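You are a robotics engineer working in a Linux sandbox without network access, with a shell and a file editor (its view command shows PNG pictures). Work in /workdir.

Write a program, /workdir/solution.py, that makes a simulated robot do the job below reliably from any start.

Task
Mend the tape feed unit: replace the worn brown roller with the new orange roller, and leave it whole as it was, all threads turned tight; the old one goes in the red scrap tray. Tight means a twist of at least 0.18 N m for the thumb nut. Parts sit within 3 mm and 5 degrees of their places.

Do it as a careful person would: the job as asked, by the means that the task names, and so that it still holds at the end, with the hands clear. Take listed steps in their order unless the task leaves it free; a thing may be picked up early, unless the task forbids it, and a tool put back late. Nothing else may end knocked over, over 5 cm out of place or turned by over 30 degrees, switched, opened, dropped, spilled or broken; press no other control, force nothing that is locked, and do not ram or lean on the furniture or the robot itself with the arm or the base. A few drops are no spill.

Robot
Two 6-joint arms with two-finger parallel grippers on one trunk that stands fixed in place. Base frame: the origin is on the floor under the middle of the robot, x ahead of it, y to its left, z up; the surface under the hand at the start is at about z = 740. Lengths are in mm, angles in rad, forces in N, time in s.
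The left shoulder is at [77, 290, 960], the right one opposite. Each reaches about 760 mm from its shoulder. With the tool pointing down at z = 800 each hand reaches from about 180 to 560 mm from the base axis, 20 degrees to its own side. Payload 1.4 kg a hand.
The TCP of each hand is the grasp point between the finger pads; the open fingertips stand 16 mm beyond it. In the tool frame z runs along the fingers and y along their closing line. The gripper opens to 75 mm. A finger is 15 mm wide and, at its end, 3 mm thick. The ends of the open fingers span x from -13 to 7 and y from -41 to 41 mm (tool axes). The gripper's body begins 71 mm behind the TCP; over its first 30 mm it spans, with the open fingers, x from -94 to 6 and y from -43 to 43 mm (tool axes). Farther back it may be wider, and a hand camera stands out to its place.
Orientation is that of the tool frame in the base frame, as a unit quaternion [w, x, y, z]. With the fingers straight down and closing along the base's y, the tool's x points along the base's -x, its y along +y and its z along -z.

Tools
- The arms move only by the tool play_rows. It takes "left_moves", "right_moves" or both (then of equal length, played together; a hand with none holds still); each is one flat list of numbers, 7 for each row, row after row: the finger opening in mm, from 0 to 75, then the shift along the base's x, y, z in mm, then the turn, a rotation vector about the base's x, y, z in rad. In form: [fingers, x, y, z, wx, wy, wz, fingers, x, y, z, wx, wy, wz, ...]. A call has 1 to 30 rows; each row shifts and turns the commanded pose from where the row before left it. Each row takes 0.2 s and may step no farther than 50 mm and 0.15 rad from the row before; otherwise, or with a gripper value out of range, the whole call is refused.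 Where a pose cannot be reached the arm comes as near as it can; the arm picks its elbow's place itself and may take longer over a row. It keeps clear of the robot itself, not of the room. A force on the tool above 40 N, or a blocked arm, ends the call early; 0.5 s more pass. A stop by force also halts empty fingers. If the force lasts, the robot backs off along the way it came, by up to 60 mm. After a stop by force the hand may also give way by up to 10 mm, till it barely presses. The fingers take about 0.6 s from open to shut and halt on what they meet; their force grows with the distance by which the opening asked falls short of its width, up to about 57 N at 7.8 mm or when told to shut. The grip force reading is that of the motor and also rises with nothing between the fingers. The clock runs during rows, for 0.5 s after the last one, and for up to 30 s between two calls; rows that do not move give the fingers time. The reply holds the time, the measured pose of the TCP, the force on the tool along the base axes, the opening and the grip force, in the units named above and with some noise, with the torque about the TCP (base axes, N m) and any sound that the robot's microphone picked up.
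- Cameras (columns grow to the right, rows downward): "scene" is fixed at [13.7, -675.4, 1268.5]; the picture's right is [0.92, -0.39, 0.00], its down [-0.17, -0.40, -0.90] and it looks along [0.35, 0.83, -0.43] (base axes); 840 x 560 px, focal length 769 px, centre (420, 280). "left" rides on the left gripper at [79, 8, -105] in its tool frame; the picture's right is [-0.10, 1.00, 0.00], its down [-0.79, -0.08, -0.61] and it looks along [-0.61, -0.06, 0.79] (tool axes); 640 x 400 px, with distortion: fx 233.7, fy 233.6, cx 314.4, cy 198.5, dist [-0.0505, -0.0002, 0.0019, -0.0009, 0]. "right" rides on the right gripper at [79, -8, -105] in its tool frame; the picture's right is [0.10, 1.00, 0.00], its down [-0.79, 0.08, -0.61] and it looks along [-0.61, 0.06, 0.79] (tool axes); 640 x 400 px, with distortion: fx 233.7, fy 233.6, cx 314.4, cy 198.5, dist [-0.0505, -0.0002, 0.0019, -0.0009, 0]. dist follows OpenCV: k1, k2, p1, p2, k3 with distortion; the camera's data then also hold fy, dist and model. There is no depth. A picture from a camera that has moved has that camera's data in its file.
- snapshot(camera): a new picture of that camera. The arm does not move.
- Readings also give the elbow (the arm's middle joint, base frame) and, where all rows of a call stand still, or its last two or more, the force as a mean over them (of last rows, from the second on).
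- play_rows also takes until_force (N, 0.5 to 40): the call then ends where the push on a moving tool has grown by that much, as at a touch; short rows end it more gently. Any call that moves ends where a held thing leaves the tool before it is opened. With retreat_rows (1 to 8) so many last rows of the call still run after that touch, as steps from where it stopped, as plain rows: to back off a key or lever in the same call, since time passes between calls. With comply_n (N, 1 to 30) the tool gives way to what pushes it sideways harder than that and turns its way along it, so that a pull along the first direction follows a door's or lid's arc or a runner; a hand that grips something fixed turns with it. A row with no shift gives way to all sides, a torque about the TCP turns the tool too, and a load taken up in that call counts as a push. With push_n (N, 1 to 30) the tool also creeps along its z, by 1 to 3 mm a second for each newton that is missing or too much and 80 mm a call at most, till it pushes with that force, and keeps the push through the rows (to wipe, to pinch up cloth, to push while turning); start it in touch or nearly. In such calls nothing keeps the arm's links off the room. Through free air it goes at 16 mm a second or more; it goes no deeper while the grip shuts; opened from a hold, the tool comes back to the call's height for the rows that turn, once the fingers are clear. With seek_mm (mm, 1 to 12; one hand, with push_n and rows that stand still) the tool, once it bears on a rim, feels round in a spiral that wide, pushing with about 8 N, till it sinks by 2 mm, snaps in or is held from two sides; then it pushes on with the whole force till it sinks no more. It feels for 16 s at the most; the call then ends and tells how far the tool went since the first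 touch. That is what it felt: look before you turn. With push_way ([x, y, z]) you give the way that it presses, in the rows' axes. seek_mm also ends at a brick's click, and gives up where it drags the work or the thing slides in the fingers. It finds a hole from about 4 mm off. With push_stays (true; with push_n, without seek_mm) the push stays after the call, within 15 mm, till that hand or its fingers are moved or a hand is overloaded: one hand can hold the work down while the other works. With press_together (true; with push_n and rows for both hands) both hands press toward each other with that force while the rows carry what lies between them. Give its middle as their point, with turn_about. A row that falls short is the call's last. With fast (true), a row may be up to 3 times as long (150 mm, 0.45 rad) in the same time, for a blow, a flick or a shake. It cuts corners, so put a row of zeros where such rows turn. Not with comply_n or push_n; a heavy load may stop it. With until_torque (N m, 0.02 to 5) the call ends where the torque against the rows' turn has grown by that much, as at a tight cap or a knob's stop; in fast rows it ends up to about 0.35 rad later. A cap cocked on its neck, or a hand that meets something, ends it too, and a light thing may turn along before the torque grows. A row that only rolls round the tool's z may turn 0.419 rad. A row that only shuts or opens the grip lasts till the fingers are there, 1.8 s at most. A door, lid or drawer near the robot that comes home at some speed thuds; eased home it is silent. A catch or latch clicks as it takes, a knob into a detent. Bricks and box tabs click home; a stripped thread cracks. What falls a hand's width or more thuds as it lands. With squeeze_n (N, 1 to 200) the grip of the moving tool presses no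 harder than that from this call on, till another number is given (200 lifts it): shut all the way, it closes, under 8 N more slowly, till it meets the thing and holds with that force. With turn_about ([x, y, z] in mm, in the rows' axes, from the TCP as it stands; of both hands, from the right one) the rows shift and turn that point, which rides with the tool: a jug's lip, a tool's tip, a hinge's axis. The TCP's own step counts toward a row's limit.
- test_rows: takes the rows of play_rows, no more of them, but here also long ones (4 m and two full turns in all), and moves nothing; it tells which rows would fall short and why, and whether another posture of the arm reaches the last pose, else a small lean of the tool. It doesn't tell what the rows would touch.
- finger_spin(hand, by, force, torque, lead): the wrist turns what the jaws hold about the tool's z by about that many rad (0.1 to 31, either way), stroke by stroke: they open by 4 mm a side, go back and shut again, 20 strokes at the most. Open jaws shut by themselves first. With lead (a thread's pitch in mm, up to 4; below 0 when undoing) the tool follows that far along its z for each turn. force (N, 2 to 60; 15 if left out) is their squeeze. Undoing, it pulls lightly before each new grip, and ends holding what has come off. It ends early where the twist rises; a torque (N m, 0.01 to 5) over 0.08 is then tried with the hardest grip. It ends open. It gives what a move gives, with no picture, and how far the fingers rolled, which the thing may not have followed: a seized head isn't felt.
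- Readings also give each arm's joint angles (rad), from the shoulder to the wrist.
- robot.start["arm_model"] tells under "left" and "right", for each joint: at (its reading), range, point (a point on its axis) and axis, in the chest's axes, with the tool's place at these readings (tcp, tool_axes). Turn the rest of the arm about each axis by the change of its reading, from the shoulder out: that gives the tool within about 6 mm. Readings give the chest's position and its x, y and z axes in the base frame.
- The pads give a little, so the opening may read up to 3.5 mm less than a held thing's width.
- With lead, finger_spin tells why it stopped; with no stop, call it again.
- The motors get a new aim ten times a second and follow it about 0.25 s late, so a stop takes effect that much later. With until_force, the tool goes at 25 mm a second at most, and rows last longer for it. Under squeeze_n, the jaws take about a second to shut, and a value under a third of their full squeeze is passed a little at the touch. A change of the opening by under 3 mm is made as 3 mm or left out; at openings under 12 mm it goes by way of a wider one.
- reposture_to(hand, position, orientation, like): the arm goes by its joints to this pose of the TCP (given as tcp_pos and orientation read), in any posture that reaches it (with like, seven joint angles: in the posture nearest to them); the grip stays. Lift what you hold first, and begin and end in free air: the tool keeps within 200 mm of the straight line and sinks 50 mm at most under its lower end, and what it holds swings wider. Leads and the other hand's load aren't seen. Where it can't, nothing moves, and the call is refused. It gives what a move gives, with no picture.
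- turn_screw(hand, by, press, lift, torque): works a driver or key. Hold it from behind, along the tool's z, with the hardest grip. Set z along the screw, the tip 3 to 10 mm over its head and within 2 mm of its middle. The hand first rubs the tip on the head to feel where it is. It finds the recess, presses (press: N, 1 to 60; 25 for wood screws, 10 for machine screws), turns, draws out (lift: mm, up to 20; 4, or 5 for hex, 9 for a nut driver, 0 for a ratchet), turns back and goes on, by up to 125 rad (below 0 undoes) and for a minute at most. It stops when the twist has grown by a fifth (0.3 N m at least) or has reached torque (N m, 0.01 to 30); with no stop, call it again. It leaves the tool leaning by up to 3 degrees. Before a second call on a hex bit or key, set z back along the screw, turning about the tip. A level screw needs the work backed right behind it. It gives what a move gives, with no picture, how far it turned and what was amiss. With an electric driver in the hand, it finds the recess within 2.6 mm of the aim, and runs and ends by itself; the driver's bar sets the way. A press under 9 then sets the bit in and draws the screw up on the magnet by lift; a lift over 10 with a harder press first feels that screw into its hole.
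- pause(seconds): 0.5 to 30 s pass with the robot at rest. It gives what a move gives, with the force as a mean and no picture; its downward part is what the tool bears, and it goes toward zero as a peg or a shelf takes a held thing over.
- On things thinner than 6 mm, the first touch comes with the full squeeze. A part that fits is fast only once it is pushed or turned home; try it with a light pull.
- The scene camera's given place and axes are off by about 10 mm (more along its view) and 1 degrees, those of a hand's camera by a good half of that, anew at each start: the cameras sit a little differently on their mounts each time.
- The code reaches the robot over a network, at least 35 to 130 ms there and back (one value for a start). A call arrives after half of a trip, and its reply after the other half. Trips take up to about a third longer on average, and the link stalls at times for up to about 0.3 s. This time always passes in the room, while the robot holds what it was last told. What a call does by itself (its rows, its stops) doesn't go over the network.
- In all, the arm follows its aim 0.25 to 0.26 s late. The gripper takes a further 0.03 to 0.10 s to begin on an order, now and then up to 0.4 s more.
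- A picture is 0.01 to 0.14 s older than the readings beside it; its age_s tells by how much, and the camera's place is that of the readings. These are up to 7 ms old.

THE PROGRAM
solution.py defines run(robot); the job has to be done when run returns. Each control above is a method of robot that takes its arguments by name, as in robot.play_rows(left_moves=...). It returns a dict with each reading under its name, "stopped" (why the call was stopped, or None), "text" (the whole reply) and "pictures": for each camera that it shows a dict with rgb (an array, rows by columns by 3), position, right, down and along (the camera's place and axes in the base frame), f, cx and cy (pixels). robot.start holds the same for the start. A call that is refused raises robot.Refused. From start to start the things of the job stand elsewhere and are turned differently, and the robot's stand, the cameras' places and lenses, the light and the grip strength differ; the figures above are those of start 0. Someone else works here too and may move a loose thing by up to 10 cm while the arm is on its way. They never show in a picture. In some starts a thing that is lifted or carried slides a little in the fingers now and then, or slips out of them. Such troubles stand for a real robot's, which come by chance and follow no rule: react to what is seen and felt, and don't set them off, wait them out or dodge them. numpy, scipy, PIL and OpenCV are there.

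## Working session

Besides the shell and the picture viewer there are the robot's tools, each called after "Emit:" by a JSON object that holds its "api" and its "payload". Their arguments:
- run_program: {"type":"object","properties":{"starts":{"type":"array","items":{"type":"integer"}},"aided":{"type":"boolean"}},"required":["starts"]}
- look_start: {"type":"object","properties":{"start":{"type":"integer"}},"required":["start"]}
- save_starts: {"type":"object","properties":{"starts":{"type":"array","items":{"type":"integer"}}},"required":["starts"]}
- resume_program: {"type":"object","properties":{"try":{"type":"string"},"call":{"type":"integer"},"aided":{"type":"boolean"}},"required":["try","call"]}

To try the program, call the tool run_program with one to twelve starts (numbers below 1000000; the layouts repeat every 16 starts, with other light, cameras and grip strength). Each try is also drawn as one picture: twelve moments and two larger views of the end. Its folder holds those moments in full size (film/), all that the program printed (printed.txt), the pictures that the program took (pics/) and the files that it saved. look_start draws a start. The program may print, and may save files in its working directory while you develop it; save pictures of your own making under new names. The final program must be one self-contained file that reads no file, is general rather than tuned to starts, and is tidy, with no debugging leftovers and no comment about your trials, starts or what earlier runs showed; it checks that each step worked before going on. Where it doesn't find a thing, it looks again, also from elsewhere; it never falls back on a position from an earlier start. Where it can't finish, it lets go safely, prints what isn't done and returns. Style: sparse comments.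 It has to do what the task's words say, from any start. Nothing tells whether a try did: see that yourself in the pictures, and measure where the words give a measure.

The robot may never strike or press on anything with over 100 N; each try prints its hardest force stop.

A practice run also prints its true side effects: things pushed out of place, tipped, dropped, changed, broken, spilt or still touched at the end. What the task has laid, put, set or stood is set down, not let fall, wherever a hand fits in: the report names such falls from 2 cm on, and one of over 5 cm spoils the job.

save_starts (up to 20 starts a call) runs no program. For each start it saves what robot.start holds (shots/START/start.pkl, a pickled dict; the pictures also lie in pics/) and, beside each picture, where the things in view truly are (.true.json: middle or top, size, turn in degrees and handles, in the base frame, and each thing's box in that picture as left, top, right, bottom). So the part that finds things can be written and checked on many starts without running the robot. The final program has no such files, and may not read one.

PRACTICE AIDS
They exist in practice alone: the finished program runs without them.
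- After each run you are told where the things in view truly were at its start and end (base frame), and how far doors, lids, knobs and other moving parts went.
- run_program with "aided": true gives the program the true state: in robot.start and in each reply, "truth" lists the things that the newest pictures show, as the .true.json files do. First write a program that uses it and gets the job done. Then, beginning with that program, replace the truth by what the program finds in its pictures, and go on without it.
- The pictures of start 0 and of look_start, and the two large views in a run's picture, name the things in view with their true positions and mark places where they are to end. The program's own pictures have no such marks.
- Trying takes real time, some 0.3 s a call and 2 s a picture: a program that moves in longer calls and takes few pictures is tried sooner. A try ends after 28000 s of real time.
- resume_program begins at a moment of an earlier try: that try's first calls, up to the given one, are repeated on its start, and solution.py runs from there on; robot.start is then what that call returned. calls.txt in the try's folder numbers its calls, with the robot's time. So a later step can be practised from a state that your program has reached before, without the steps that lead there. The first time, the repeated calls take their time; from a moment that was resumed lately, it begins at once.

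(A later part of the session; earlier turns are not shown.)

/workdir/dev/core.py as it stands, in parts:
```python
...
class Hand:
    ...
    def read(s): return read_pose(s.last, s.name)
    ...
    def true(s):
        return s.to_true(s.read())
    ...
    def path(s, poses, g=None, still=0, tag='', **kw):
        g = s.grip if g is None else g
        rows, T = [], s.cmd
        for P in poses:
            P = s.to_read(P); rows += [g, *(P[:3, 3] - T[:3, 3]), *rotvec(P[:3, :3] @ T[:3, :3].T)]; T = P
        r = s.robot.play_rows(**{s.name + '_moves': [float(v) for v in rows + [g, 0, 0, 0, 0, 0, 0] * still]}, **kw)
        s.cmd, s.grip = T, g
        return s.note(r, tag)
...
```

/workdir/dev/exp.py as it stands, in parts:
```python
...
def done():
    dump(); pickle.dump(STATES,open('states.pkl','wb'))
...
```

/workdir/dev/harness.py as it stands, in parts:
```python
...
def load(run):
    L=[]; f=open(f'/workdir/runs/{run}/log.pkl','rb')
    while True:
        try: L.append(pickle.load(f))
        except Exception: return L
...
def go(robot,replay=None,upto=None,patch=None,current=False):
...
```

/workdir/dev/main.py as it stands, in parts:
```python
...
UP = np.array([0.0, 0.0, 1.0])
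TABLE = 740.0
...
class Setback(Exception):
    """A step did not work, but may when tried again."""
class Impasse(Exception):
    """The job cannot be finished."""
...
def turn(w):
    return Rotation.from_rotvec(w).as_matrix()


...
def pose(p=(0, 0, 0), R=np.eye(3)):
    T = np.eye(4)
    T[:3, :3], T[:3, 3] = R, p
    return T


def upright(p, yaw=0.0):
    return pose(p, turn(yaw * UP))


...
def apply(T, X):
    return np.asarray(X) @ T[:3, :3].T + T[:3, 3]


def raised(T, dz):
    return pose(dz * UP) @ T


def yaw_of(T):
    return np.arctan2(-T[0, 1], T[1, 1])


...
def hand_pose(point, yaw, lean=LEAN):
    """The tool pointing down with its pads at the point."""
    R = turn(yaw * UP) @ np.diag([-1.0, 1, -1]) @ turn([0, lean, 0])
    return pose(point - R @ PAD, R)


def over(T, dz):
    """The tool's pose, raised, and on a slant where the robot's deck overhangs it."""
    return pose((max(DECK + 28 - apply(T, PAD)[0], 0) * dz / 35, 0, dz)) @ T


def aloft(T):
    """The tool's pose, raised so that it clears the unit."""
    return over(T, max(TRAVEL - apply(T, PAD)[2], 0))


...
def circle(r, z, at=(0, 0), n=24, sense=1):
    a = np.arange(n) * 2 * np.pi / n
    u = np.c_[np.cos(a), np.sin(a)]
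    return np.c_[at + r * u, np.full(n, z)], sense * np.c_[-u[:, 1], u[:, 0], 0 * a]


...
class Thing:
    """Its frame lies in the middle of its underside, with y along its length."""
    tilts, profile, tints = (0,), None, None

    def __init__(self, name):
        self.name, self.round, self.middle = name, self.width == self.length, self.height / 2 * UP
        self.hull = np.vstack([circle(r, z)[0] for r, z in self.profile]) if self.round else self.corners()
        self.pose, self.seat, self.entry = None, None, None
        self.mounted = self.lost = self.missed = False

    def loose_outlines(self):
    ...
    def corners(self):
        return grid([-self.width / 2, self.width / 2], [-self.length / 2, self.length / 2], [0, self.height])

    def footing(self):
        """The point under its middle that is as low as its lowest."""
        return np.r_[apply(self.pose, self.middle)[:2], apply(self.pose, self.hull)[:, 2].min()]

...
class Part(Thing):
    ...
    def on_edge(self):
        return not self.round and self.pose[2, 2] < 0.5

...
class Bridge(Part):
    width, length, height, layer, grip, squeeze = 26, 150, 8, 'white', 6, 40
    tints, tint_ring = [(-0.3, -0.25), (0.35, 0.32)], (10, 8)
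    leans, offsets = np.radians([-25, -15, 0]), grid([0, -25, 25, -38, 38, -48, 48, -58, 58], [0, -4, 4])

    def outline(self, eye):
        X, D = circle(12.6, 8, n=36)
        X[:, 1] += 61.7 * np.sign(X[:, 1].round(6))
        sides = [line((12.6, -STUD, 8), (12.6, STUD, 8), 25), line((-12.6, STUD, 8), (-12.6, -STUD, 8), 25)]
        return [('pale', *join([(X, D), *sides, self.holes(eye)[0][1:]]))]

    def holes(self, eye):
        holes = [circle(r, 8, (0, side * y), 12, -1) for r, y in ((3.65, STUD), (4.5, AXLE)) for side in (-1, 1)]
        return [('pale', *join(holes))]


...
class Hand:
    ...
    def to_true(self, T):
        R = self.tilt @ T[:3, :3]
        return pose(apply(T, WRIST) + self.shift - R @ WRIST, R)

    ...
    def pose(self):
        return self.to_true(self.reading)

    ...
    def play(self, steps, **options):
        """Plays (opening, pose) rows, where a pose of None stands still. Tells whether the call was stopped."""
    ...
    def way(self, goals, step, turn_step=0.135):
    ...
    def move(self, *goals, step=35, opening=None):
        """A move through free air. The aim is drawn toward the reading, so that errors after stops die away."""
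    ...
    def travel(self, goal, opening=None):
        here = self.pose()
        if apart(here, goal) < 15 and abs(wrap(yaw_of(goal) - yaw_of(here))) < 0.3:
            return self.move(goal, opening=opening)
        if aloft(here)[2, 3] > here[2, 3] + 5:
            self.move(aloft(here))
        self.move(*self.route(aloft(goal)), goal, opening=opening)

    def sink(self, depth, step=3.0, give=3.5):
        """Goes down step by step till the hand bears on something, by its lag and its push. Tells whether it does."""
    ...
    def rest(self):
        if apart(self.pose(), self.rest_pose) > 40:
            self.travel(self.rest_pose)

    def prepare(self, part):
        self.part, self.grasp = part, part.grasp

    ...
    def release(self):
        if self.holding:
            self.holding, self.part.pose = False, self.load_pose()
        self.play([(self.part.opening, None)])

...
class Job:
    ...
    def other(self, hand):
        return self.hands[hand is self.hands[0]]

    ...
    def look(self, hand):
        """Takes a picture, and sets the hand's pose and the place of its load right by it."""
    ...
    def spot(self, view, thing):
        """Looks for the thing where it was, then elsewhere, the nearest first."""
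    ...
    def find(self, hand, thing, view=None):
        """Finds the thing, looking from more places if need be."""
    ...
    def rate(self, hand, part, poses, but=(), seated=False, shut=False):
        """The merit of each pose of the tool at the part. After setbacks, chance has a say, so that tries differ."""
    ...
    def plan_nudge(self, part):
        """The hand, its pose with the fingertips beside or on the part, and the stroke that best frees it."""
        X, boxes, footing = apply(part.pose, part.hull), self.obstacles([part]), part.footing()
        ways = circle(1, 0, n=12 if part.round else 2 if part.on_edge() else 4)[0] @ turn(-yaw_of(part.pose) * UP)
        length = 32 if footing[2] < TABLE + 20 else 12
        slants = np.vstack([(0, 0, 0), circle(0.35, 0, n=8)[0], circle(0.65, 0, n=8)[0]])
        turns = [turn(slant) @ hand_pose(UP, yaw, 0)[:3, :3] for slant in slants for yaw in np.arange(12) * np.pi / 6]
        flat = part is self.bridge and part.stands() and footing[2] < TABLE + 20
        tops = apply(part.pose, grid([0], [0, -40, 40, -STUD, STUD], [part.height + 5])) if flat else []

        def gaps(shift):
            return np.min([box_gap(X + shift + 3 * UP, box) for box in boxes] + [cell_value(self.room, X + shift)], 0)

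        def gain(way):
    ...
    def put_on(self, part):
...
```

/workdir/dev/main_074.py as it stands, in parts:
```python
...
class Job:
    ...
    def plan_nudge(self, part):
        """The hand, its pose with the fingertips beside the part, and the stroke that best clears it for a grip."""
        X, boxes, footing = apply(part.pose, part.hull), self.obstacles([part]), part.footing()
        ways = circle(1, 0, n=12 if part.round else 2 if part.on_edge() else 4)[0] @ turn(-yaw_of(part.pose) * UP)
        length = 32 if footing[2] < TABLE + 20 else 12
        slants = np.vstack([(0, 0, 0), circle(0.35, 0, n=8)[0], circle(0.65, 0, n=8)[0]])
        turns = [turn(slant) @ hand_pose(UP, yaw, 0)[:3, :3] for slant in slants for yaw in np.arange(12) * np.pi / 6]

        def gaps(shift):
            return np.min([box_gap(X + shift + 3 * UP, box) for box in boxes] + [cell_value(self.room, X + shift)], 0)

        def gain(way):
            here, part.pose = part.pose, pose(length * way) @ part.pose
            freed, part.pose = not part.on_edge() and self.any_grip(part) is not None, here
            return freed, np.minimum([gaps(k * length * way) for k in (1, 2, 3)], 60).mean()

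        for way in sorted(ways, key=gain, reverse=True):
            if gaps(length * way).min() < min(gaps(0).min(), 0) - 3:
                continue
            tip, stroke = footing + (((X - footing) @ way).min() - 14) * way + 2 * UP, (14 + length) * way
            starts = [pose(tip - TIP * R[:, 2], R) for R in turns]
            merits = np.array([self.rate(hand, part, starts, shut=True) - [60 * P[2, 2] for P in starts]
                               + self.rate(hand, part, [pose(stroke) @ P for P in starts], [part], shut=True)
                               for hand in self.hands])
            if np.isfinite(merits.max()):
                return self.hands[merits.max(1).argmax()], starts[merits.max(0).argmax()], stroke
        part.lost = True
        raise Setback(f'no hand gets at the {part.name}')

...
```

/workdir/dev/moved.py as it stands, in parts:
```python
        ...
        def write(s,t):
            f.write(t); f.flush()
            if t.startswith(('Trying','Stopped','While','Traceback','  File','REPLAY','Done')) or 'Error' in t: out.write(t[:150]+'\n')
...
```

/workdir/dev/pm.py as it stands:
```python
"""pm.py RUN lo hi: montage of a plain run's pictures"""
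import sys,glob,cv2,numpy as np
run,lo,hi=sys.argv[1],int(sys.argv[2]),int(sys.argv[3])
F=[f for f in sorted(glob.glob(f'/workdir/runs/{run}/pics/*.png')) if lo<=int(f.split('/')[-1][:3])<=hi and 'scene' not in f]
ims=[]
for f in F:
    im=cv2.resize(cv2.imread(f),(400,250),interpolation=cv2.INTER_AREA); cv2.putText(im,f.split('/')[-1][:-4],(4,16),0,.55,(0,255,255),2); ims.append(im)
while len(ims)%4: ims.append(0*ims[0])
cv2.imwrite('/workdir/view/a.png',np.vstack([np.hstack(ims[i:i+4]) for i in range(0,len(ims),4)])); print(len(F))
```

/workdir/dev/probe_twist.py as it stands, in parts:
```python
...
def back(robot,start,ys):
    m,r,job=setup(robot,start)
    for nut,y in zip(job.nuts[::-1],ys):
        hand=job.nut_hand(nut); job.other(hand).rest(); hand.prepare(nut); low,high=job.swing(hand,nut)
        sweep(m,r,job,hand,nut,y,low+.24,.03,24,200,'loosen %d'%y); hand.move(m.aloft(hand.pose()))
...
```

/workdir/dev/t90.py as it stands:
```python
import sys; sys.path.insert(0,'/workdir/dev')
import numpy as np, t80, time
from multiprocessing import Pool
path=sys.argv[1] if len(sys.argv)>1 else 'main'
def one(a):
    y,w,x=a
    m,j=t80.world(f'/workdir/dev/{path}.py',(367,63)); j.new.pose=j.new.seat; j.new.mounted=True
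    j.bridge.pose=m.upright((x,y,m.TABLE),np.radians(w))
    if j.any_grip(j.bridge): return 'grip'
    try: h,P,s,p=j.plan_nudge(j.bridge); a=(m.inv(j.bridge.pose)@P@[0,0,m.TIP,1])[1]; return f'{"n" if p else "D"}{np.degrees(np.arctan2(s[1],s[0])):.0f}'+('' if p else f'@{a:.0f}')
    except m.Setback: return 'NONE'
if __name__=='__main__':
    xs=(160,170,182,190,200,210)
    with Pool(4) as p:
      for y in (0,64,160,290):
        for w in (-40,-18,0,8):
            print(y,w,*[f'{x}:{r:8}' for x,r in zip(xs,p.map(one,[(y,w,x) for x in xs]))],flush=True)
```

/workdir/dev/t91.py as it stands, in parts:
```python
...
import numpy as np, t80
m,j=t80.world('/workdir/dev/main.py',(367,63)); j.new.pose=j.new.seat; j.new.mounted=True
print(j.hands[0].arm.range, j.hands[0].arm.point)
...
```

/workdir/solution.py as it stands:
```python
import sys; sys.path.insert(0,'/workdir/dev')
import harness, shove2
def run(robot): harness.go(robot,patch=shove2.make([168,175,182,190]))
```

Emit:
{"api": "run_program", "payload": {"starts": [351,352,335,336,337,338], "aided": true}}

```text
start 351: the program ran to its end; ended at 417 s after 261 calls; force stops 0; side effects: none; picture: runs/077_start351/film.png
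truly, at the start (base frame, mm): blue pinch roller middle [367.0, 47.0, 794.0], turned -90.0 degrees; orange roller middle [215.0, 18.0, 751.0], turned -36.0 degrees; bearing bridge middle [367.0, 63.0, 814.0], turned -90.0 degrees; thumb nut middle [367.0, 125.0, 826.0], turned -90.0 degrees; thumb nut middle [367.0, 1.0, 826.0], turned -90.0 degrees; worn brown roller middle [367.0, 80.0, 791.0], turned -90.0 degrees; red scrap tray inside top [417.0, 363.0, 744.0], turned -87.0 degrees; red scrap tray middle [417.0, 363.0, 757.0], turned -87.0 degrees; leaflet middle [656.0, 37.0, 873.0], turned -79.0 degrees
truly, at the end (base frame, mm): blue pinch roller middle [367.0, 47.0, 794.0], turned -90.0 degrees; orange roller middle [215.0, 18.0, 751.0], turned -36.0 degrees; bearing bridge middle [367.0, 64.0, 814.0], turned -90.0 degrees; thumb nut middle [337.0, 202.0, 748.0], turned -61.0 degrees; thumb nut middle [336.0, -87.0, 748.0], turned 163.0 degrees; worn brown roller middle [367.0, 80.0, 791.0], turned -90.0 degrees; red scrap tray inside top [417.0, 363.0, 744.0], turned -87.0 degrees; red scrap tray middle [417.0, 363.0, 757.0], turned -87.0 degrees
Trying: nudged to [208.0, 155.0, 744.0] -156 #130
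Trying: nudged to [267.0, 190.0, 744.0] 44 #134
Trying: nudged to [217.0, 203.0, 744.0] 39 #150
Trying: nudged to [182.0, 210.0, 744.0] -139 #168
Trying: shoved to 190 [182.0, 210.0, 744.0] -139 #168
Trying: nudged to [189.0, 186.0, 744.0] 37 #187
Trying: nudged to [208.0, 202.0, 744.0] 33 #203
Trying: back at [367.0, 64.0, 814.0] #260
Stopped, because probe over. Not done: tell which roller is the worn one; put the worn roller in the scrap tray; put the orange roller on; put the bri

start 352: the program ran to its end; ended at 439 s after 235 calls; force stops 1, the hardest at 40 N; side effects: none; picture: runs/077_start352/film.png
truly, at the start (base frame, mm): blue pinch roller middle [367.0, -53.0, 794.0], turned -90.0 degrees; orange roller middle [273.0, 4.0, 751.0], turned 21.0 degrees; bearing bridge middle [367.0, -37.0, 814.0], turned -90.0 degrees; thumb nut middle [367.0, 25.0, 826.0], turned -90.0 degrees; thumb nut middle [367.0, -99.0, 826.0], turned -90.0 degrees; worn brown roller middle [367.0, -20.0, 791.0], turned -90.0 degrees; red scrap tray inside top [417.0, 263.0, 744.0], turned -87.0 degrees; red scrap tray middle [417.0, 263.0, 757.0], turned -87.0 degrees; leaflet middle [566.0, -110.0, 873.0], turned -94.0 degrees
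truly, at the end (base frame, mm): blue pinch roller middle [367.0, -53.0, 794.0], turned -90.0 degrees; orange roller middle [275.0, 13.0, 751.0], turned 20.0 degrees; bearing bridge middle [153.0, -142.0, 744.0], turned -94.0 degrees; thumb nut middle [338.0, 114.0, 748.0], turned -67.0 degrees; thumb nut middle [337.0, -188.0, 748.0], turned 102.0 degrees; worn brown roller middle [367.0, -20.0, 791.0], turned -90.0 degrees; red scrap tray inside top [417.0, 263.0, 744.0], turned -87.0 degrees; red scrap tray middle [417.0, 263.0, 757.0], turned -87.0 degrees; leaflet middle [566.0, -110.0, 873.0], turned -94.0 degrees
Trying: nudged to [211.0, -148.0, 744.0] -3 #128
Trying: nudged to [162.0, -145.0, 744.0] 168 #143
Trying: shoved to 175 [162.0, -145.0, 744.0] 168 #143
Trying: nudged to [158.0, -144.0, 744.0] 169 #163
Trying: nudged to [156.0, -143.0, 744.0] 169 #176
Trying again: no hand gets at the bridge.
Trying: nudged to [153.0, -143.0, 744.0] 172 #194
Trying again: no hand gets at the bridge.
Trying again: no hand gets at the bridge.
Trying again: no hand gets at the bridge.
Trying again: the right hand fell short.
Trying again: the right hand met something.
Trying again: no hand gets at the bridge.
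Trying again: no hand gets at the bridge.
Stopped, because too many setbacks. Not done: tell which roller is the worn one; put the worn roller in the scrap tray; put the orange roller on; put

start 335: the program ran to its end; ended at 343 s after 205 calls; force stops 0; side effects: none; picture: runs/077_start335/film.png
truly, at the start (base frame, mm): blue pinch roller middle [367.0, 47.0, 794.0], turned -90.0 degrees; orange roller middle [215.0, 18.0, 751.0], turned -36.0 degrees; bearing bridge middle [367.0, 63.0, 814.0], turned -90.0 degrees; thumb nut middle [367.0, 125.0, 826.0], turned -90.0 degrees; thumb nut middle [367.0, 1.0, 826.0], turned -90.0 degrees; worn brown roller middle [367.0, 80.0, 791.0], turned -90.0 degrees; red scrap tray inside top [417.0, 363.0, 744.0], turned -87.0 degrees; red scrap tray middle [417.0, 363.0, 757.0], turned -87.0 degrees; leaflet middle [656.0, 37.0, 873.0], turned -79.0 degrees
truly, at the end (base frame, mm): blue pinch roller middle [367.0, 47.0, 794.0], turned -90.0 degrees; orange roller middle [215.0, 18.0, 751.0], turned -36.0 degrees; bearing bridge middle [367.0, 63.0, 814.0], turned -90.0 degrees; thumb nut middle [340.0, 201.0, 748.0], turned 91.0 degrees; thumb nut middle [364.0, -188.0, 753.0], turned 90.0 degrees; worn brown roller middle [367.0, 80.0, 791.0], turned -90.0 degrees; red scrap tray inside top [417.0, 363.0, 744.0], turned -87.0 degrees; red scrap tray middle [417.0, 363.0, 757.0], turned -87.0 degrees
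Trying again: the thumb nut slipped out of the fingers.
Trying again: the thumb nut slipped out of the fingers.
Trying: nudged to [251.0, 171.0, 744.0] -2 #110
Trying: nudged to [184.0, 164.0, 744.0] -1 #126
Trying: shoved to 175 [184.0, 164.0, 744.0] -1 #126
Trying: nudged to [230.0, 233.0, 744.0] 5 #148
Trying: back at [367.0, 63.0, 814.0] #204
Stopped, because probe over. Not done: tell which roller is the worn one; put the worn roller in the scrap tray; put the orange roller on; put the bri

start 336: the program ran to its end; ended at 485 s after 264 calls; force stops 0; side effects: none; picture: runs/077_start336/film.png
truly, at the start (base frame, mm): blue pinch roller middle [367.0, -53.0, 794.0], turned -90.0 degrees; orange roller middle [273.0, 4.0, 751.0], turned 21.0 degrees; bearing bridge middle [367.0, -37.0, 814.0], turned -90.0 degrees; thumb nut middle [367.0, 25.0, 826.0], turned -90.0 degrees; thumb nut middle [367.0, -99.0, 826.0], turned -90.0 degrees; worn brown roller middle [367.0, -20.0, 791.0], turned -90.0 degrees; red scrap tray inside top [417.0, 263.0, 744.0], turned -87.0 degrees; red scrap tray middle [417.0, 263.0, 757.0], turned -87.0 degrees; leaflet middle [566.0, -110.0, 873.0], turned -94.0 degrees
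truly, at the end (base frame, mm): blue pinch roller middle [367.0, -53.0, 794.0], turned -90.0 degrees; orange roller middle [273.0, 4.0, 751.0], turned 21.0 degrees; bearing bridge middle [151.0, -144.0, 744.0], turned -99.0 degrees; thumb nut middle [335.0, 108.0, 748.0], turned -66.0 degrees; thumb nut middle [337.0, -187.0, 748.0], turned -88.0 degrees; worn brown roller middle [367.0, -20.0, 791.0], turned -90.0 degrees; red scrap tray inside top [417.0, 263.0, 744.0], turned -87.0 degrees; red scrap tray middle [417.0, 263.0, 757.0], turned -87.0 degrees; leaflet middle [566.0, -110.0, 873.0], turned -94.0 degrees
Trying: nudged to [213.0, -148.0, 744.0] -3 #133
Trying: nudged to [163.0, -145.0, 744.0] 174 #148
Trying: shoved to 175 [163.0, -145.0, 744.0] 174 #148
Trying: nudged to [162.0, -145.0, 744.0] 174 #167
Trying again: the right hand fell short.
Trying again: the right hand fell short.
Trying again: the right hand fell short.
Trying: nudged to [156.0, -144.0, 744.0] 174 #197
Trying again: no hand gets at the bridge.
Trying again: no hand gets at the bridge.
Trying: nudged to [154.0, -144.0, 744.0] 171 #222
Trying: nudged to [151.0, -144.0, 744.0] 173 #247
Trying again: no hand gets at the bridge.
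Trying again: no hand gets at the bridge.
Trying again: no hand gets at the bridge.
Stopped, because too many setbacks. Not done: tell which roller is the worn one; put the worn roller in the scrap tray; put the orange roller on; put

start 337: the program ran to its end; ended at 495 s after 282 calls; force stops 0; side effects: feed bridge on the floor; picture: runs/077_start337/film.png
truly, at the start (base frame, mm): blue pinch roller middle [467.0, -3.0, 794.0], turned -90.0 degrees; orange roller middle [363.0, -53.0, 751.0], turned -35.0 degrees; bearing bridge middle [467.0, 13.0, 814.0], turned -90.0 degrees; thumb nut middle [467.0, 75.0, 826.0], turned -90.0 degrees; thumb nut middle [467.0, -49.0, 826.0], turned -90.0 degrees; worn brown roller middle [467.0, 30.0, 791.0], turned -90.0 degrees; red scrap tray inside top [517.0, 313.0, 744.0], turned -87.0 degrees; red scrap tray middle [517.0, 313.0, 757.0], turned -87.0 degrees; leaflet middle [709.0, 57.0, 873.0], turned -89.0 degrees
truly, at the end (base frame, mm): blue pinch roller middle [467.0, -3.0, 794.0], turned -90.0 degrees; orange roller middle [363.0, -53.0, 751.0], turned -35.0 degrees; bearing bridge middle [250.0, 276.0, 4.0], turned 139.0 degrees; thumb nut middle [437.0, 156.0, 748.0], turned -62.0 degrees; thumb nut middle [433.0, -138.0, 748.0], turned 163.0 degrees; worn brown roller middle [467.0, 30.0, 791.0], turned -90.0 degrees; red scrap tray inside top [517.0, 313.0, 744.0], turned -87.0 degrees; red scrap tray middle [517.0, 313.0, 757.0], turned -87.0 degrees
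Trying: nudged to [320.0, 81.0, 744.0] 0 #133
Trying: nudged to [290.0, 81.0, 744.0] 180 #149
Trying: nudged to [259.0, 82.0, 744.0] -3 #165
Trying: nudged to [250.0, 276.0, 4.0] -32 #189
Trying: shoved to 190 [250.0, 276.0, 4.0] -32 #189
Stopped, because the bridge is nowhere to be seen. Not done: tell which roller is the worn one; put the worn roller in the scrap tray; put the orange

start 338: the program ran to its end; ended at 364 s after 232 calls; force stops 0; side effects: none; picture: runs/077_start338/film.png
truly, at the start (base frame, mm): blue pinch roller middle [367.0, 47.0, 794.0], turned -90.0 degrees; orange roller middle [226.0, 15.0, 751.0], turned 153.0 degrees; bearing bridge middle [367.0, 63.0, 814.0], turned -90.0 degrees; thumb nut middle [367.0, 125.0, 826.0], turned -90.0 degrees; thumb nut middle [367.0, 1.0, 826.0], turned -90.0 degrees; worn brown roller middle [367.0, 80.0, 791.0], turned -90.0 degrees; red scrap tray inside top [417.0, 363.0, 744.0], turned -87.0 degrees; red scrap tray middle [417.0, 363.0, 757.0], turned -87.0 degrees; leaflet middle [660.0, -12.0, 873.0], turned -86.0 degrees
truly, at the end (base frame, mm): blue pinch roller middle [367.0, 47.0, 794.0], turned -90.0 degrees; orange roller middle [226.0, 15.0, 751.0], turned 153.0 degrees; bearing bridge middle [367.0, 63.0, 814.0], turned -90.0 degrees; thumb nut middle [339.0, 211.0, 748.0], turned -62.0 degrees; thumb nut middle [334.0, -88.0, 748.0], turned 173.0 degrees; worn brown roller middle [367.0, 80.0, 791.0], turned -90.0 degrees; red scrap tray inside top [417.0, 363.0, 744.0], turned -87.0 degrees; red scrap tray middle [417.0, 363.0, 757.0], turned -87.0 degrees
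Trying: nudged to [223.0, 145.0, 744.0] 179 #124
Trying: nudged to [188.0, 139.0, 744.0] 2 #138
Trying: shoved to 190 [188.0, 139.0, 744.0] 2 #138
Trying: nudged to [193.0, 138.0, 744.0] -178 #157
Trying: nudged to [197.0, 138.0, 744.0] -178 #172
Trying: nudged to [218.0, 136.0, 744.0] 2 #187
Trying: nudged to [252.0, 137.0, 744.0] -0 #200
Trying: back at [367.0, 63.0, 814.0] #231
Stopped, because probe over. Not done: tell which roller is the worn one; put the worn roller in the scrap tray; put the orange roller on; put the bri
```

```bash
cd /workdir && cp dev/main_074.py solution.py; awk '/#165 /,/#192 /' runs/077_start337/details.txt | cut -c1-200; echo; awk '/#143 /,/#177 /' runs/077_start352/details.txt | cut -c1-200
```

```text
#165 look find<nudge  sighted False shift [-1.9  1.4 -1.8] [-0.1  0.9  1.9]
     spot bridge True [16] brid 1.00(0.96)/1.00 brid 1.00(0.96)/1.00 brid 1.00(0.96)/1.00 [-208.1   67.8  -39.7] err [-0.1 -0.7  0.3] tilt 0/0
Trying: nudged to [259.0, 82.0, 744.0] -3 #165
#166 288.8 l move<travel pad [258.2  82.  862.3] yaw 59 F [-4.   1.7  0.5] tq 0.07 g 0.0  
#167 look nudge  sighted False shift [-1.9  1.4 -1.8] [-0.1  0.9  1.9]
     spot bridge True [16] brid 1.00(0.96)/0.92 brid 1.00(0.96)/0.86 brid 1.00(0.96)/0.86 [-210.9   71.2  -43. ] err [-2.9  2.7 -3. ] tilt 0/0
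#168 291.1 l move<nudge pad [255.1  84.2 789.1] yaw 59 F [-0.2 -0.5  2. ] tq 0.01 g 0.0  
#169 look nudge  sighted False shift [-1.9  1.4 -1.8] [-0.1  0.9  1.9]
     spot bridge True [7] brid 1.00(0.96)/0.70 brid 1.00(0.96)/0.60 brid 1.00(0.92)/0.70 [-210.7   70.5  -42.8] err [-2.7  2.  -2.8] tilt 0/0
#170 292.5 l move<nudge pad [255.3  83.9 762.8] yaw 59 F [-1.1  0.2  2.9] tq 0.01 g 0.0  
#171 293.3 l sink<nudge pad [255.2  83.8 760. ] yaw 59 F [-1.5  0.4  2.2] tq 0.0 g 0.0  
#172 294.1 l sink<nudge pad [255.6  83.3 757.1] yaw 59 F [-2.1  1.2  2.2] tq -0.05 g 0.0  
#173 294.9 l sink<nudge pad [255.1  82.7 753.6] yaw 59 F [-1.9  0.3  2.7] tq -0.01 g 0.0  
#174 295.7 l sink<nudge pad [254.8  82.9 752.6] yaw 59 F [-0.8  1.   6.6] tq -0.01 g 0.0  
#175 296.4 l sink<nudge pad [254.   81.5 752.4] yaw 59 F [0.6 1.2 8.9] tq 0.0 g 0.0  
#176 297.4 l sink<nudge pad [253.9  81.7 752.9] yaw 59 F [-2.7 -0.3  4. ] tq 0.04 g 0.0  
#177 300.4 l nudge pad [198.8  81.6 732.8] yaw 59 F [1.5 0.4 1.5] tq -0.03 g 0.0   heard: thud, thud
#178 303.0 l move<nudge pad [198.4  83.1 843.9] yaw 59 F [ 0.3  0.3 -3.4] tq -0.02 g 0.0  
#179 304.0 l release<nudge pad [198.4  82.7 844.2] yaw 59 F [ 0.8  0.2 -2.7] tq 0.0 g 40.7  
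#180 look find<nudge  sighted False shift [-1.9  1.4 -1.8] [-0.1  0.9  1.9]
     spot bridge False [9] brid 0.50(0.50)/0.80 brid 0.49(0.49)/0.86 brid 0.44(0.43)/0.81  
#181 305.6 l move<travel pad [196.9  83.  850. ] yaw 59 F [-2.1  1.2 -1.9] tq 0.0 g 40.7  
#182 309.0 l move<travel pad [252.2  79.9 909.9] yaw 0 F [ 2.  -3.3  0.3] tq 0.04 g 40.7  
#183 look find<nudge  sighted False shift [-1.9  1.4 -1.8] [-0.1  0.9  1.9]
     spot bridge False [6] brid 0.50(0.50)/1.00 brid 0.50(0.50)/1.00 brid 0.22(0.18)/1.00  
#184 313.2 l move<travel pad [283.8  80.2 913.2] yaw -97 F [-3.2  1.7 -1.3] tq 0.02 g 40.7  
#185 look find<nudge  sighted False shift [-1.9  1.4 -1.8] [-0.1  0.9  1.9]
     spot bridge False [15] brid 0.89(0.84)/0.70 brid 0.87(0.83)/0.62 brid 0.50(0.49)/0.75  
#186 317.5 l move<travel pad [239.5 -49.7 915.9] yaw -1 F [-1.   3.6  0.6] tq -0.03 g 40.7  
#187 look find<nudge  sighted False shift [-1.9  1.4 -1.8] [-0.1  0.9  1.9]
     spot bridge False [6] brid 0.72(0.67)/1.00 brid 0.70(0.65)/1.00 brid 0.22(0.16)/1.00  
#188 321.7 l move<travel pad [313.3  80.6 917.4] yaw -97 F [ 0.1 -1.4  0.1] tq 0.06 g 40.7  
#189 look find<nudge unit 0.84(0.80)/0.83 unit 0.82(0.80)/0.83 sighted True shift [-0.4 -1.4  0.9] [0.2 1.8 1.6]
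     spot bridge True [14] brid 0.98(0.94)/0.94 brid 0.46(0.46)/0.85 brid 0.52(0.32)/0.83 [-297.9  -97.3  -26.8] err [ -77.5 -361.9  749.2] tilt 90/180
Trying: nudged to [250.0, 276.0, 4.0] -32 #189
Trying: shoved to 190 [250.0, 276.0, 4.0] -32 #189
#190 326.5 l move<travel pad [300.3 380.9 967.5] yaw -0 F [-2.4 -0.1 -0.7] tq 0.01 g 40.7  
#191 330.2 r move<travel pad [347.6  82.8 865.5] yaw 89 F [-6.5 -7.3 -0.5] tq 0.01 g 40.1  
#192 look find<close_in<pick unit 0.42(0.36)/0.44 unit 0.98(0.97)/0.44 sighted True shift [ 0.6 -7.  -4.3] [-3.1 -1.1  1.6]

#143 look find<nudge unit 0.98(0.88)/0.69 sighted True shift [4.2 0.6 2.7] [-1.2  1.8 -2.6]
     spot bridge True [16] brid 0.84(0.79)/1.00 brid 0.87(0.78)/1.00 brid 0.83(0.77)/1.00 [-204.  -107.6  -42.9] err [ 1.   0.9 -2.9] tilt 0/0
Trying: nudged to [162.0, -145.0, 744.0] 168 #143
Trying: shoved to 175 [162.0, -145.0, 744.0] 168 #143
#144 256.8 r move<travel pad [ 262.9 -143.7  855.2] yaw -50 F [-4.3 -1.4  0.3] tq -0.04 g 41.1  
#145 260.2 r move<travel pad [ 300.  -382.8  962.4] yaw -0 F [-3.1  1.1 -2. ] tq -0.01 g 41.1  
#146 263.8 r move<travel pad [ 258.2 -138.2  861.4] yaw 89 F [3.4 2.5 0. ] tq -0.01 g 41.1  
#147 look find<close_in<pick unit 0.86(0.73)/0.80 unit 0.90(0.85)/0.80 sighted True shift [-2.5  1.5 -0.4] [-2.9  1.9 -2.9]
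     spot bridge True [16] brid 0.96(0.91)/1.00 brid 0.86(0.81)/1.00 brid 0.87(0.79)/1.00 [-206.  -108.7  -38.2] err [-1.  -0.2  1.8] tilt 0/0
#148 267.3 r move<travel pad [ 250.9 -141.   861.5] yaw 89 F [ 1.4 -0.5 -1.5] tq -0.02 g 41.1  
#149 273.1 r move<travel pad [ 246.9 -142.3  861. ] yaw -54 F [ 1.7  0.8 -0.7] tq 0.08 g 0.0  
#150 look nudge<shift<fetch unit 0.33(0.29)/0.68 unit 0.96(0.95)/0.71 sighted True shift [3.8 0.1 1.1] [-1.   1.8 -2.4]
     spot bridge True [16] brid 1.00(0.96)/1.00 brid 0.81(0.76)/1.00 brid 0.81(0.76)/1.00 [-205.3 -108.1  -43.8] err [-0.3  0.4 -3.8] tilt 0/0
#151 275.9 r move<nudge pad [ 188.7 -142.1  788. ] yaw -54 F [-1.4 -0.9  1. ] tq 0.08 g 0.0  
#152 look nudge<shift<fetch  sighted False shift [3.8 0.1 1.1] [-1.   1.8 -2.4]
     spot bridge True [16] brid 1.00(0.95)/1.00 brid 0.84(0.79)/1.00 brid 0.86(0.79)/1.00 [-206.4 -106.1  -42. ] err [-1.4  2.4 -2. ] tilt 0/0
#153 277.4 r move<nudge pad [ 167.2 -140.3  764.2] yaw -54 F [ 0.5 -1.3  2.1] tq 0.06 g 0.0  
#154 278.2 r sink<nudge pad [ 167.  -140.8  760.8] yaw -54 F [-2.4 -1.5  3.2] tq 0.03 g 0.0  
#155 278.9 r sink<nudge pad [ 166.9 -140.   757.4] yaw -54 F [1.5 1.  0.9] tq 0.01 g 0.0  
#156 279.7 r sink<nudge pad [ 166.4 -139.5  754.3] yaw -54 F [ 0.1 -0.4  2.2] tq 0.05 g 0.0  
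#157 280.4 r sink<nudge pad [ 165.3 -139.5  753.6] yaw -54 F [ 0.1 -1.2  6.9] tq 0.08 g 0.0  
#158 281.2 r sink<nudge pad [ 162.1 -138.8  753.3] yaw -54 F [ 1.7 -0.9  7.1] tq 0.03 g 0.0  
#159 282.0 r sink<nudge pad [ 162.4 -139.   754. ] yaw -54 F [ 2.4  1.1 -0.2] tq 0.0 g 0.0  
#160 284.7 r nudge<shift pad [ 196.6 -147.9  744.4] yaw -53 F [-5.9  0.3  5.3] tq -0.07 g 0.0  
#161 287.3 r move<nudge pad [ 195.  -146.3  843.7] yaw -53 F [ 0.7  0.3 -2.9] tq 0.01 g 0.0  
#162 288.4 r release<nudge pad [ 195.3 -146.6  843.9] yaw -53 F [ 2.1  0.3 -2.3] tq 0.0 g 41.4  
#163 look find<nudge<shift  sighted False shift [3.8 0.1 1.1] [-1.   1.8 -2.4]
     spot bridge True [13] brid 0.96(0.92)/1.00 brid 0.71(0.66)/1.00 brid 0.71(0.66)/1.00 [-210.2 -105.9  -42.5] err [-1.2  1.6 -2.5] tilt 0/0
Trying: nudged to [158.0, -144.0, 744.0] 169 #163
#164 292.3 r move<travel pad [ 194.6 -146.   850.4] yaw -53 F [ 0.5 -1.3 -3.1] tq 0.06 g 41.4  
#165 293.5 r move<travel pad [ 242.7 -101.8  855.4] yaw -54 F [-0.7 -0.3  0. ] tq 0.02 g 0.0  
#166 look nudge<shift<fetch unit 0.98(0.97)/0.68 sighted True shift [ 5.2 -1.7  1.1] [-1.4  1.9 -2.6]
     spot bridge True [16] brid 0.96(0.91)/1.00 brid 0.79(0.74)/1.00 brid 0.79(0.73)/1.00 [-207.1 -106.6  -40.6] err [ 1.4  0.9 -0.6] tilt 7/0
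#167 295.9 r move<nudge pad [ 189.2 -102.7  783.3] yaw -54 F [-0.5 -1.1  1.8] tq 0.06 g 0.0  
#168 look nudge<shift<fetch  sighted False shift [ 5.2 -1.7  1.1] [-1.4  1.9 -2.6]
     spot bridge True [16] brid 0.98(0.94)/1.00 brid 0.84(0.80)/0.99 brid 0.83(0.78)/0.99 [-209.2 -105.1  -41.2] err [-0.7  2.4 -1.2] tilt 7/0
#169 297.3 r move<nudge pad [ 170.4 -101.3  757.4] yaw -54 F [ 0.8 -0.4  2.2] tq 0.09 g 0.0  
#170 298.1 r sink<nudge pad [ 169.8 -101.2  754.6] yaw -54 F [-2.  -1.4  5.8] tq 0.02 g 0.0  
#171 298.8 r sink<nudge pad [ 168.4 -100.5  754.2] yaw -54 F [-0.2 -0.9  5.3] tq 0.01 g 0.0  
#172 299.6 r sink<nudge pad [ 167.7 -100.2  754.5] yaw -54 F [2.6 0.2 0.6] tq 0.02 g 0.0  
#173 301.5 r nudge<shift pad [ 165.6 -112.   768.3] yaw -53 F [-1.4  0.9  1.3] tq -0.05 g 0.0 stopped in row 7 (right hand): the arm was blocked (forearm on something outside); the commanded pose is n
#174 303.8 r move<nudge pad [ 236.5 -109.4  860.7] yaw -54 F [-2.1  0.1  0.8] tq -0.04 g 0.0  
#175 304.8 r release<nudge pad [ 236.2 -109.2  861. ] yaw -54 F [ 2.9  2.1 -1.6] tq -0.03 g 40.8  
#176 look find<nudge<shift unit 1.00(1.00)/0.46 sighted True shift [ 5.8 -1.   1.1] [-1.5  2.  -2.6]
     spot bridge True [16] brid 1.00(0.95)/0.79 brid 0.84(0.76)/0.84 brid 0.79(0.75)/0.84 [-208.1 -106.1  -39.9] err [2.3 0.4 0. ] tilt 9/0
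Trying: nudged to [156.0, -143.0, 744.0] 169 #176
Trying again: no hand gets at the bridge.
#177 308.6 r move<recover pad [ 238.8 -107.9  862.4] yaw -54 F [-0.7 -0.6 -1.5] tq -0.02 g 40.8  
```

```bash
cd /workdir && for s in 338 351 335 336; do echo == $s; awk '/shoved/{f=1} f' runs/077_start$s/details.txt | grep -B2 -E "^#[0-9]+ [0-9.]+ . nudge<|^Trying: nudged" | grep -v -E "look|spot|^--" | cut -c1-170; done; python dev/pm.py 077_start338 150 215 2>/dev/null; ls runs/077_start338/pics | tr '\n' ' '
```

```text
== 338
#152 267.4 l sink<nudge pad [179.4 144.3 755.4] yaw 58 F [ 2.3  3.2 14.1] tq -0.06 g 0.0  
#153 268.2 l sink<nudge pad [179.4 144.1 755.9] yaw 58 F [1.2 3.  4.9] tq 0.02 g 0.0  
#154 271.0 l nudge<shift pad [217.3 143.9 747.3] yaw 58 F [-4.8 -1.3  4.1] tq 0.06 g 0.0  
Trying: nudged to [193.0, 138.0, 744.0] -178 #157
#167 285.3 l sink<nudge pad [183.7 144.4 755.5] yaw 58 F [0.3 3.  8.4] tq -0.02 g 0.0  
#168 286.1 l sink<nudge pad [183.8 144.3 755.8] yaw 58 F [1.1 1.7 4.7] tq -0.05 g 0.0  
#169 288.9 l nudge<shift pad [220.7 144.4 747.3] yaw 58 F [-4.9  0.7  6. ] tq 0.03 g 0.0  
Trying: nudged to [197.0, 138.0, 744.0] -178 #172
#182 304.3 l sink<nudge pad [163.7 142.6 745.8] yaw 91 F [ 4.2  2.9 12.3] tq -0.04 g 0.0  
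#183 305.1 l sink<nudge pad [163.9 142.4 746.1] yaw 91 F [4.9 3.8 6.8] tq 0.01 g 0.0  
#184 308.1 l nudge<shift pad [184.7 148.7 759.9] yaw 92 F [ 1.8 -1.4 -0.8] tq 0.03 g 0.0 stopped in row 11 (left hand): the force on the tool changed by as much as was as
Trying: nudged to [218.0, 136.0, 744.0] 2 #187
#195 322.3 l sink<nudge pad [178.5 141.6 748.3] yaw 59 F [0.6 2.1 9.1] tq -0.05 g 0.0  
#196 323.0 l sink<nudge pad [178.4 141.6 748.7] yaw 59 F [3.  1.9 1.9] tq -0.01 g 0.0  
#197 325.8 l nudge<shift pad [222.9 144.  752. ] yaw 59 F [-3.7  1.6  7.2] tq 0.04 g 0.0  
Trying: nudged to [252.0, 137.0, 744.0] -0 #200
== 351
#182 321.2 l sink<nudge pad [191.  214.3 750.2] yaw 58 F [ 2.2  3.2 12.4] tq -0.01 g 0.0  
#183 322.1 l sink<nudge pad [191.4 214.1 751.2] yaw 58 F [3.8 1.1 0.4] tq -0.04 g 0.0  
#184 324.9 l nudge<shift pad [209.2 184.9 750. ] yaw 57 F [-3.8  2.5  5.7] tq -0.08 g 0.0  
Trying: nudged to [189.0, 186.0, 744.0] 37 #187
#198 343.5 l sink<nudge pad [200.2 191.8 749.4] yaw 90 F [ 3.6  3.8 16.4] tq 0.0 g 0.0  
#199 344.3 l sink<nudge pad [200.7 191.9 749.8] yaw 90 F [ 3.9  0.8 11.3] tq -0.03 g 0.0  
#200 347.1 l nudge<shift pad [227.3 215.4 748.4] yaw 90 F [-2.4 -0.6  6.5] tq 0.04 g 0.0  
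Trying: nudged to [208.0, 202.0, 744.0] 33 #203
== 335
#143 273.2 l sink<nudge pad [180.6 165.2 745.2] yaw 58 F [-1.7  0.1  8.7] tq 0.03 g 0.0  
#144 274.1 l sink<nudge pad [180.9 164.5 745.7] yaw 58 F [ 1.3  0.1 -1.8] tq 0.01 g 0.0  
#145 276.9 l nudge<shift pad [215.  164.7 745. ] yaw 57 F [-5.5  0.3  6.8] tq 0.11 g 0.0  
Trying: nudged to [230.0, 233.0, 744.0] 5 #148
== 336
#162 292.0 r sink<nudge pad [ 165.4 -138.2  753.7] yaw -54 F [ 0.8 -1.5  4.2] tq 0.04 g 0.0  
#163 292.8 r sink<nudge pad [ 165.4 -138.1  754. ] yaw -54 F [ 3.4 -0.1 -0.5] tq 0.05 g 0.0  
#164 295.6 r nudge<shift pad [ 200.5 -142.7  744.4] yaw -53 F [-5.6  0.8  5.9] tq -0.07 g 0.0  
Trying: nudged to [162.0, -145.0, 744.0] 174 #167
#176 310.0 r sink<nudge pad [ 164.1 -138.3  753.7] yaw -54 F [ 1.  -1.2  7. ] tq 0.05 g 0.0  
#177 310.8 r sink<nudge pad [ 163.5 -137.8  754.4] yaw -54 F [ 2.7 -0.8 -2.1] tq 0.01 g 0.0  
#178 313.6 r nudge<shift pad [ 198.4 -143.4  744.8] yaw -53 F [-5.7 -0.2  6. ] tq -0.01 g 0.0  
#192 331.3 r sink<nudge pad [ 163.5 -137.4  752.5] yaw -25 F [-0.7  0.4  6.2] tq 0.0 g 0.0  
#193 332.1 r sink<nudge pad [ 163.5 -137.1  753. ] yaw -24 F [2.6 0.7 0.3] tq 0.0 g 0.0  
#194 334.9 r nudge<shift pad [ 201.7 -142.   748.5] yaw -25 F [-6.4  1.  10.4] tq 0.04 g 0.0  
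Trying: nudged to [156.0, -144.0, 744.0] 174 #197
#212 361.0 r sink<nudge pad [ 156.9 -179.   753.2] yaw -0 F [-0.4 -0.3  6. ] tq 0.05 g 0.0  
#213 361.8 r sink<nudge pad [ 157.9 -178.9  753.2] yaw -0 F [-0.3  0.5 -2.3] tq -0.03 g 0.0  
#214 364.6 r nudge<shift pad [ 196.5 -184.1  751.5] yaw -0 F [-5.3  0.   6.2] tq 0.07 g 0.0  
Trying: nudged to [154.0, -144.0, 744.0] 171 #222
#233 395.3 r sink<nudge pad [165.4 -77.  755.2] yaw -0 F [ 1.7 -2.  10.3] tq -0.02 g 0.0  
#234 396.1 r sink<nudge pad [165.5 -77.  755.6] yaw -0 F [ 0.6 -1.2  6.2] tq 0.06 g 0.0  
#235 399.1 r nudge<shift pad [197.4 -86.4 748.4] yaw -0 F [-10.7  -1.3   6.2] tq 0.16 g 0.0  
Trying: nudged to [151.0, -144.0, 744.0] 173 #247
13
000_left.json 000_left.png 000_right.json 000_right.png 000_scene.json 000_scene.png 002_right.json 002_right.png 005_right.json 005_right.png 007_left.json 007_left.png 010_left.json 010_left.png 013_left.json 013_left.png 015_left.json 015_left.png 055_left.json 055_left.png 065_left.json 065_left.png 068_left.json 068_left.png 070_left.json 070_left.png 108_left.json 108_left.png 118_left.json 118_left.png 120_left.json 120_left.png 122_left.json 122_left.png 129_left.json 129_left.png 137_left.json 137_left.png 139_left.json 139_left.png 141_left.json 141_left.png 153_left.json 153_left.png 156_left.json 156_left.png 158_left.json 158_left.png 169_left.json 169_left.png 173_left.json 173_left.png 176_left.json 176_left.png 178_left.json 178_left.png 190_left.json 190_left.png 193_left.json 193_left.png 195_left.json 195_left.png 206_left.json 206_left.png 209_left.json 209_left.png 211_left.json 211_left.png 222_left.json 222_left.png 224_left.json 224_left.png 226_left.json 226_left.png 236_left.json 236_left.png 238_left.json 238_left.png 240_left.json 240_left.png 247_left.json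 247_left.png 249_left.json 249_left.png 251_left.json 251_left.png 253_left.json 253_left.png 255_left.json 255_left.png 265_left.json 265_left.png 269_left.json 269_left.png 
```

```bash
cd /workdir && cp dev/main.py dev/main_077drag.py && cp dev/main_074.py dev/main.py && python - <<'E'
s=open('dev/main.py').read()
def rep(a,b):
    global s
    assert s.count(a)==1,a
    s=s.replace(a,b)
rep('''        self.hull = np.vstack([circle(r, z)[0] for r, z in self.profile]) if self.round else self.corners()
''','''        self.end = (self.length - self.width) / 2
        rings = [circle(r, z, (0, y))[0] for r, z in self.profile for y in {-self.end, self.end}]
        self.hull = np.vstack(rings) if rings else self.corners()
''')
rep("tilts, profile, tints = (0,), None, None","tilts, profile, tints = (0,), [], None")
rep('''    tints, tint_ring = [(-0.3, -0.25), (0.35, 0.32)], (10, 8)
''','''    profile, tints, tint_ring = [(13, 0), (13, 8)], [(-0.3, -0.25), (0.35, 0.32)], (10, 8)
''')
rep('''        ways = circle(1, 0, n=12 if part.round else 2 if part.on_edge() else 4)[0] @ turn(-yaw_of(part.pose) * UP)
        length = 32 if footing[2] < TABLE + 20 else 12
''','''        length, count = (32, 12) if footing[2] < TABLE + 20 else (12, 12 if part.round else 4)
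        heading = upright((0, 0, 0), yaw_of(part.pose))
        ways, end = apply(heading, circle(1, 0, n=2 if part.on_edge() else count)[0]), part.end * heading[:3, 1]
''')
rep('''            tip, stroke = footing + (((X - footing) @ way).min() - 14) * way + 2 * UP, (14 + length) * way
''','''            rear = footing - np.sign(round(end @ way)) * end  # a slanting stroke swings the bridge's near end out
            tip, stroke = rear + (((X - rear) @ way).min() - 14) * way + 2 * UP, (14 + length) * way
''')
open('dev/main.py','w').write(s)
t=open('dev/t90.py').read()
a=t.index("    try: h,P,s,p"); b=t.index("    except m.Setback")
t=t[:a]+"    try: h,P,s=j.plan_nudge(j.bridge); return f'n{np.degrees(np.arctan2(s[1],s[0])):.0f}'\n"+t[b:]
t=t.replace('(160,170,182,190,200,210)','(165,172,180,190,200,210)').replace('(0,64,160,290)','(0,64,160)')
open('dev/t90.py','w').write(t)
E
time OMP_NUM_THREADS=1 python dev/t90.py
```

```text
0 -40 165:n-70     172:n-70     180:n-70     190:n-70     200:grip     210:grip    
0 -18 165:n-78     172:n-78     180:n-48     190:n-48     200:n72      210:grip    
0 0 165:n90      172:n60      180:n30      190:n30      200:n-30     210:n-60    
0 8 165:n68      172:n38      180:n38      190:n-52     200:n-52     210:grip    
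64 -40 165:n-70     172:n-70     180:n-70     190:n-70     200:grip     210:grip    
64 -18 165:n-78     172:n-78     180:n-48     190:n-48     200:n72      210:grip    
64 0 165:n90      172:n60      180:n60      190:n-30     200:n30      210:n-60    
64 8 165:n68      172:n68      180:n68      190:n-52     200:n68      210:grip    
160 -40 165:n-70     172:n-70     180:n-40     190:n-40     200:grip     210:grip    
160 -18 165:n-48     172:n-48     180:n-48     190:n-48     200:n42      210:grip    
160 0 165:n90      172:n60      180:n-30     190:n30      200:n30      210:n60     
160 8 165:n68      172:n68      180:n38      190:n-52     200:n68      210:grip    
real	2m58.388s
user	5m32.259s
sys	0m7.990s
```

```bash
cd /workdir && cat > dev/shove2.py <<'E'
"""Dev only: drags the parked bridge to the deck, unknown to the job, then has it put back."""
import numpy as np, harness
def make(targets,whole=False):
    def patch(m,rec):
        seed=int(abs(rec.start['left_tcp_pos'][0]*10)+abs(rec.start['right_tcp_pos'][1]*10)); target=[targets[seed%len(targets)]]
        rng=np.random.default_rng(seed); done=[]
        def truth():
            t=[t for t in rec.last.get('truth') or [] if t['name']=='bearing bridge']
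            return t and t[0]['centre']
        def drag(s,part,along,dx):
            slants=np.vstack([(0,0,0),m.circle(.35,0,n=8)[0],m.circle(.65,0,n=8)[0]])
            turns=[m.turn(a)@m.hand_pose(m.UP,y,0)[:3,:3] for a in slants for y in np.arange(12)*np.pi/6]
            tip=m.apply(part.pose,(0,along,13)); stroke=np.array([dx,0,0]); starts=[m.pose(tip-m.TIP*R[:,2],R) for R in turns]
            M=np.array([s.rate(h,part,starts,shut=True)-[60*P[2,2] for P in starts]+s.rate(h,part,[m.pose(stroke)@P for P in starts],[part],shut=True) for h in s.hands])
            if not np.isfinite(M.max()): raise m.Setback('no shove')
            hand,start=s.hands[M.max(1).argmax()],starts[M.max(0).argmax()]
            at=part.footing(); s.other(hand).rest(); hand.prepare(part); hand.travel(m.aloft(start),0)
            for height in (35,8):
                s.spot(s.look(hand),part)
                if np.linalg.norm(part.footing()-at)>20: return
                hand.move(m.over(m.pose(part.footing()-at)@start,height),step=12)
            hand.sink(21); A=hand.to_true(hand.aim)
            hand.play([(0,T) for T in hand.way([m.pose(stroke)@A],5)],push_n=5,push_way=[0,0,-1])
            hand.move(m.raised(hand.pose(),10),m.aloft(hand.pose()),step=15); hand.release(); s.find(hand,part)
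        def probe(s):
            part=s.bridge
            if not done:
                done.append(1); old=part.pose.copy()
                ux=[t for t in rec.start['truth'] if t['name']=='bearing bridge'][0]['centre'][0]; off=ux-s.unit.pose[0,3]; goal=target[0]+ux-367
                along=rng.choice([0,0,0,-8,8,-28,28])
                try:
                    for _ in range(4):
                        if part.pose[0,3]+off>goal+7: drag(s,part,along,-min(.85*(part.pose[0,3]+off-goal),50)); along=0
                except m.Setback as e: print(f'Trying: shove ended: {e}')
                print(f'Trying: shoved to {goal} {truth()} {np.degrees(m.yaw_of(part.pose)):.0f} #{rec.n}'); part.pose=old
                for h in s.hands: h.rest(); h.barred=[]
            s.put_on(part)
            print(f'Trying: back at {truth()} #{rec.n}')
            raise m.Impasse('probe over')
        nudge=m.Job.nudge
        def n2(s,part):
            nudge(s,part); print(f'Trying: nudged to {truth()} {np.degrees(m.yaw_of(part.pose)):.0f} #{rec.n}')
        m.Job.nudge=n2
        m.Job.tell_rollers_apart=probe
    return patch
E
cat > solution.py <<'E'
import sys; sys.path.insert(0,'/workdir/dev')
import harness, shove2
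def run(robot): harness.go(robot,patch=shove2.make([172,178,184,190]))
E
python - <<'E'
import glob,re
seen={}
for f in sorted(glob.glob('/workdir/shots/*/pics/*.true.json'))+sorted(glob.glob('/workdir/shots/*/*.true.json')):
    import json
    s=int(f.split('/')[3]); d=json.load(open(f)); d=d if isinstance(d,list) else d.get('things',d.get('truth',d))
    for t in d:
        if isinstance(t,dict) and t.get('name')=='bearing bridge': seen[s%16]=t.get('centre') or t.get('middle')
print(sorted(seen.items()))
E
```

```text
[(0, [367.0, -37.0, 814.0]), (1, [467.0, 13.0, 814.0]), (2, [367.0, 63.0, 814.0]), (3, [367.0, -87.0, 814.0]), (4, [367.0, 13.0, 814.0]), (5, [367.0, -87.0, 814.0]), (6, [417.0, -37.0, 814.0]), (7, [417.0, 13.0, 814.0]), (8, [417.0, -87.0, 814.0]), (9, [367.0, -37.0, 814.0]), (10, [417.0, -37.0, 814.0]), (11, [367.0, -37.0, 814.0]), (12, [467.0, -137.0, 814.0]), (13, [467.0, -87.0, 814.0]), (14, [467.0, 13.0, 814.0]), (15, [367.0, 63.0, 814.0])]
```

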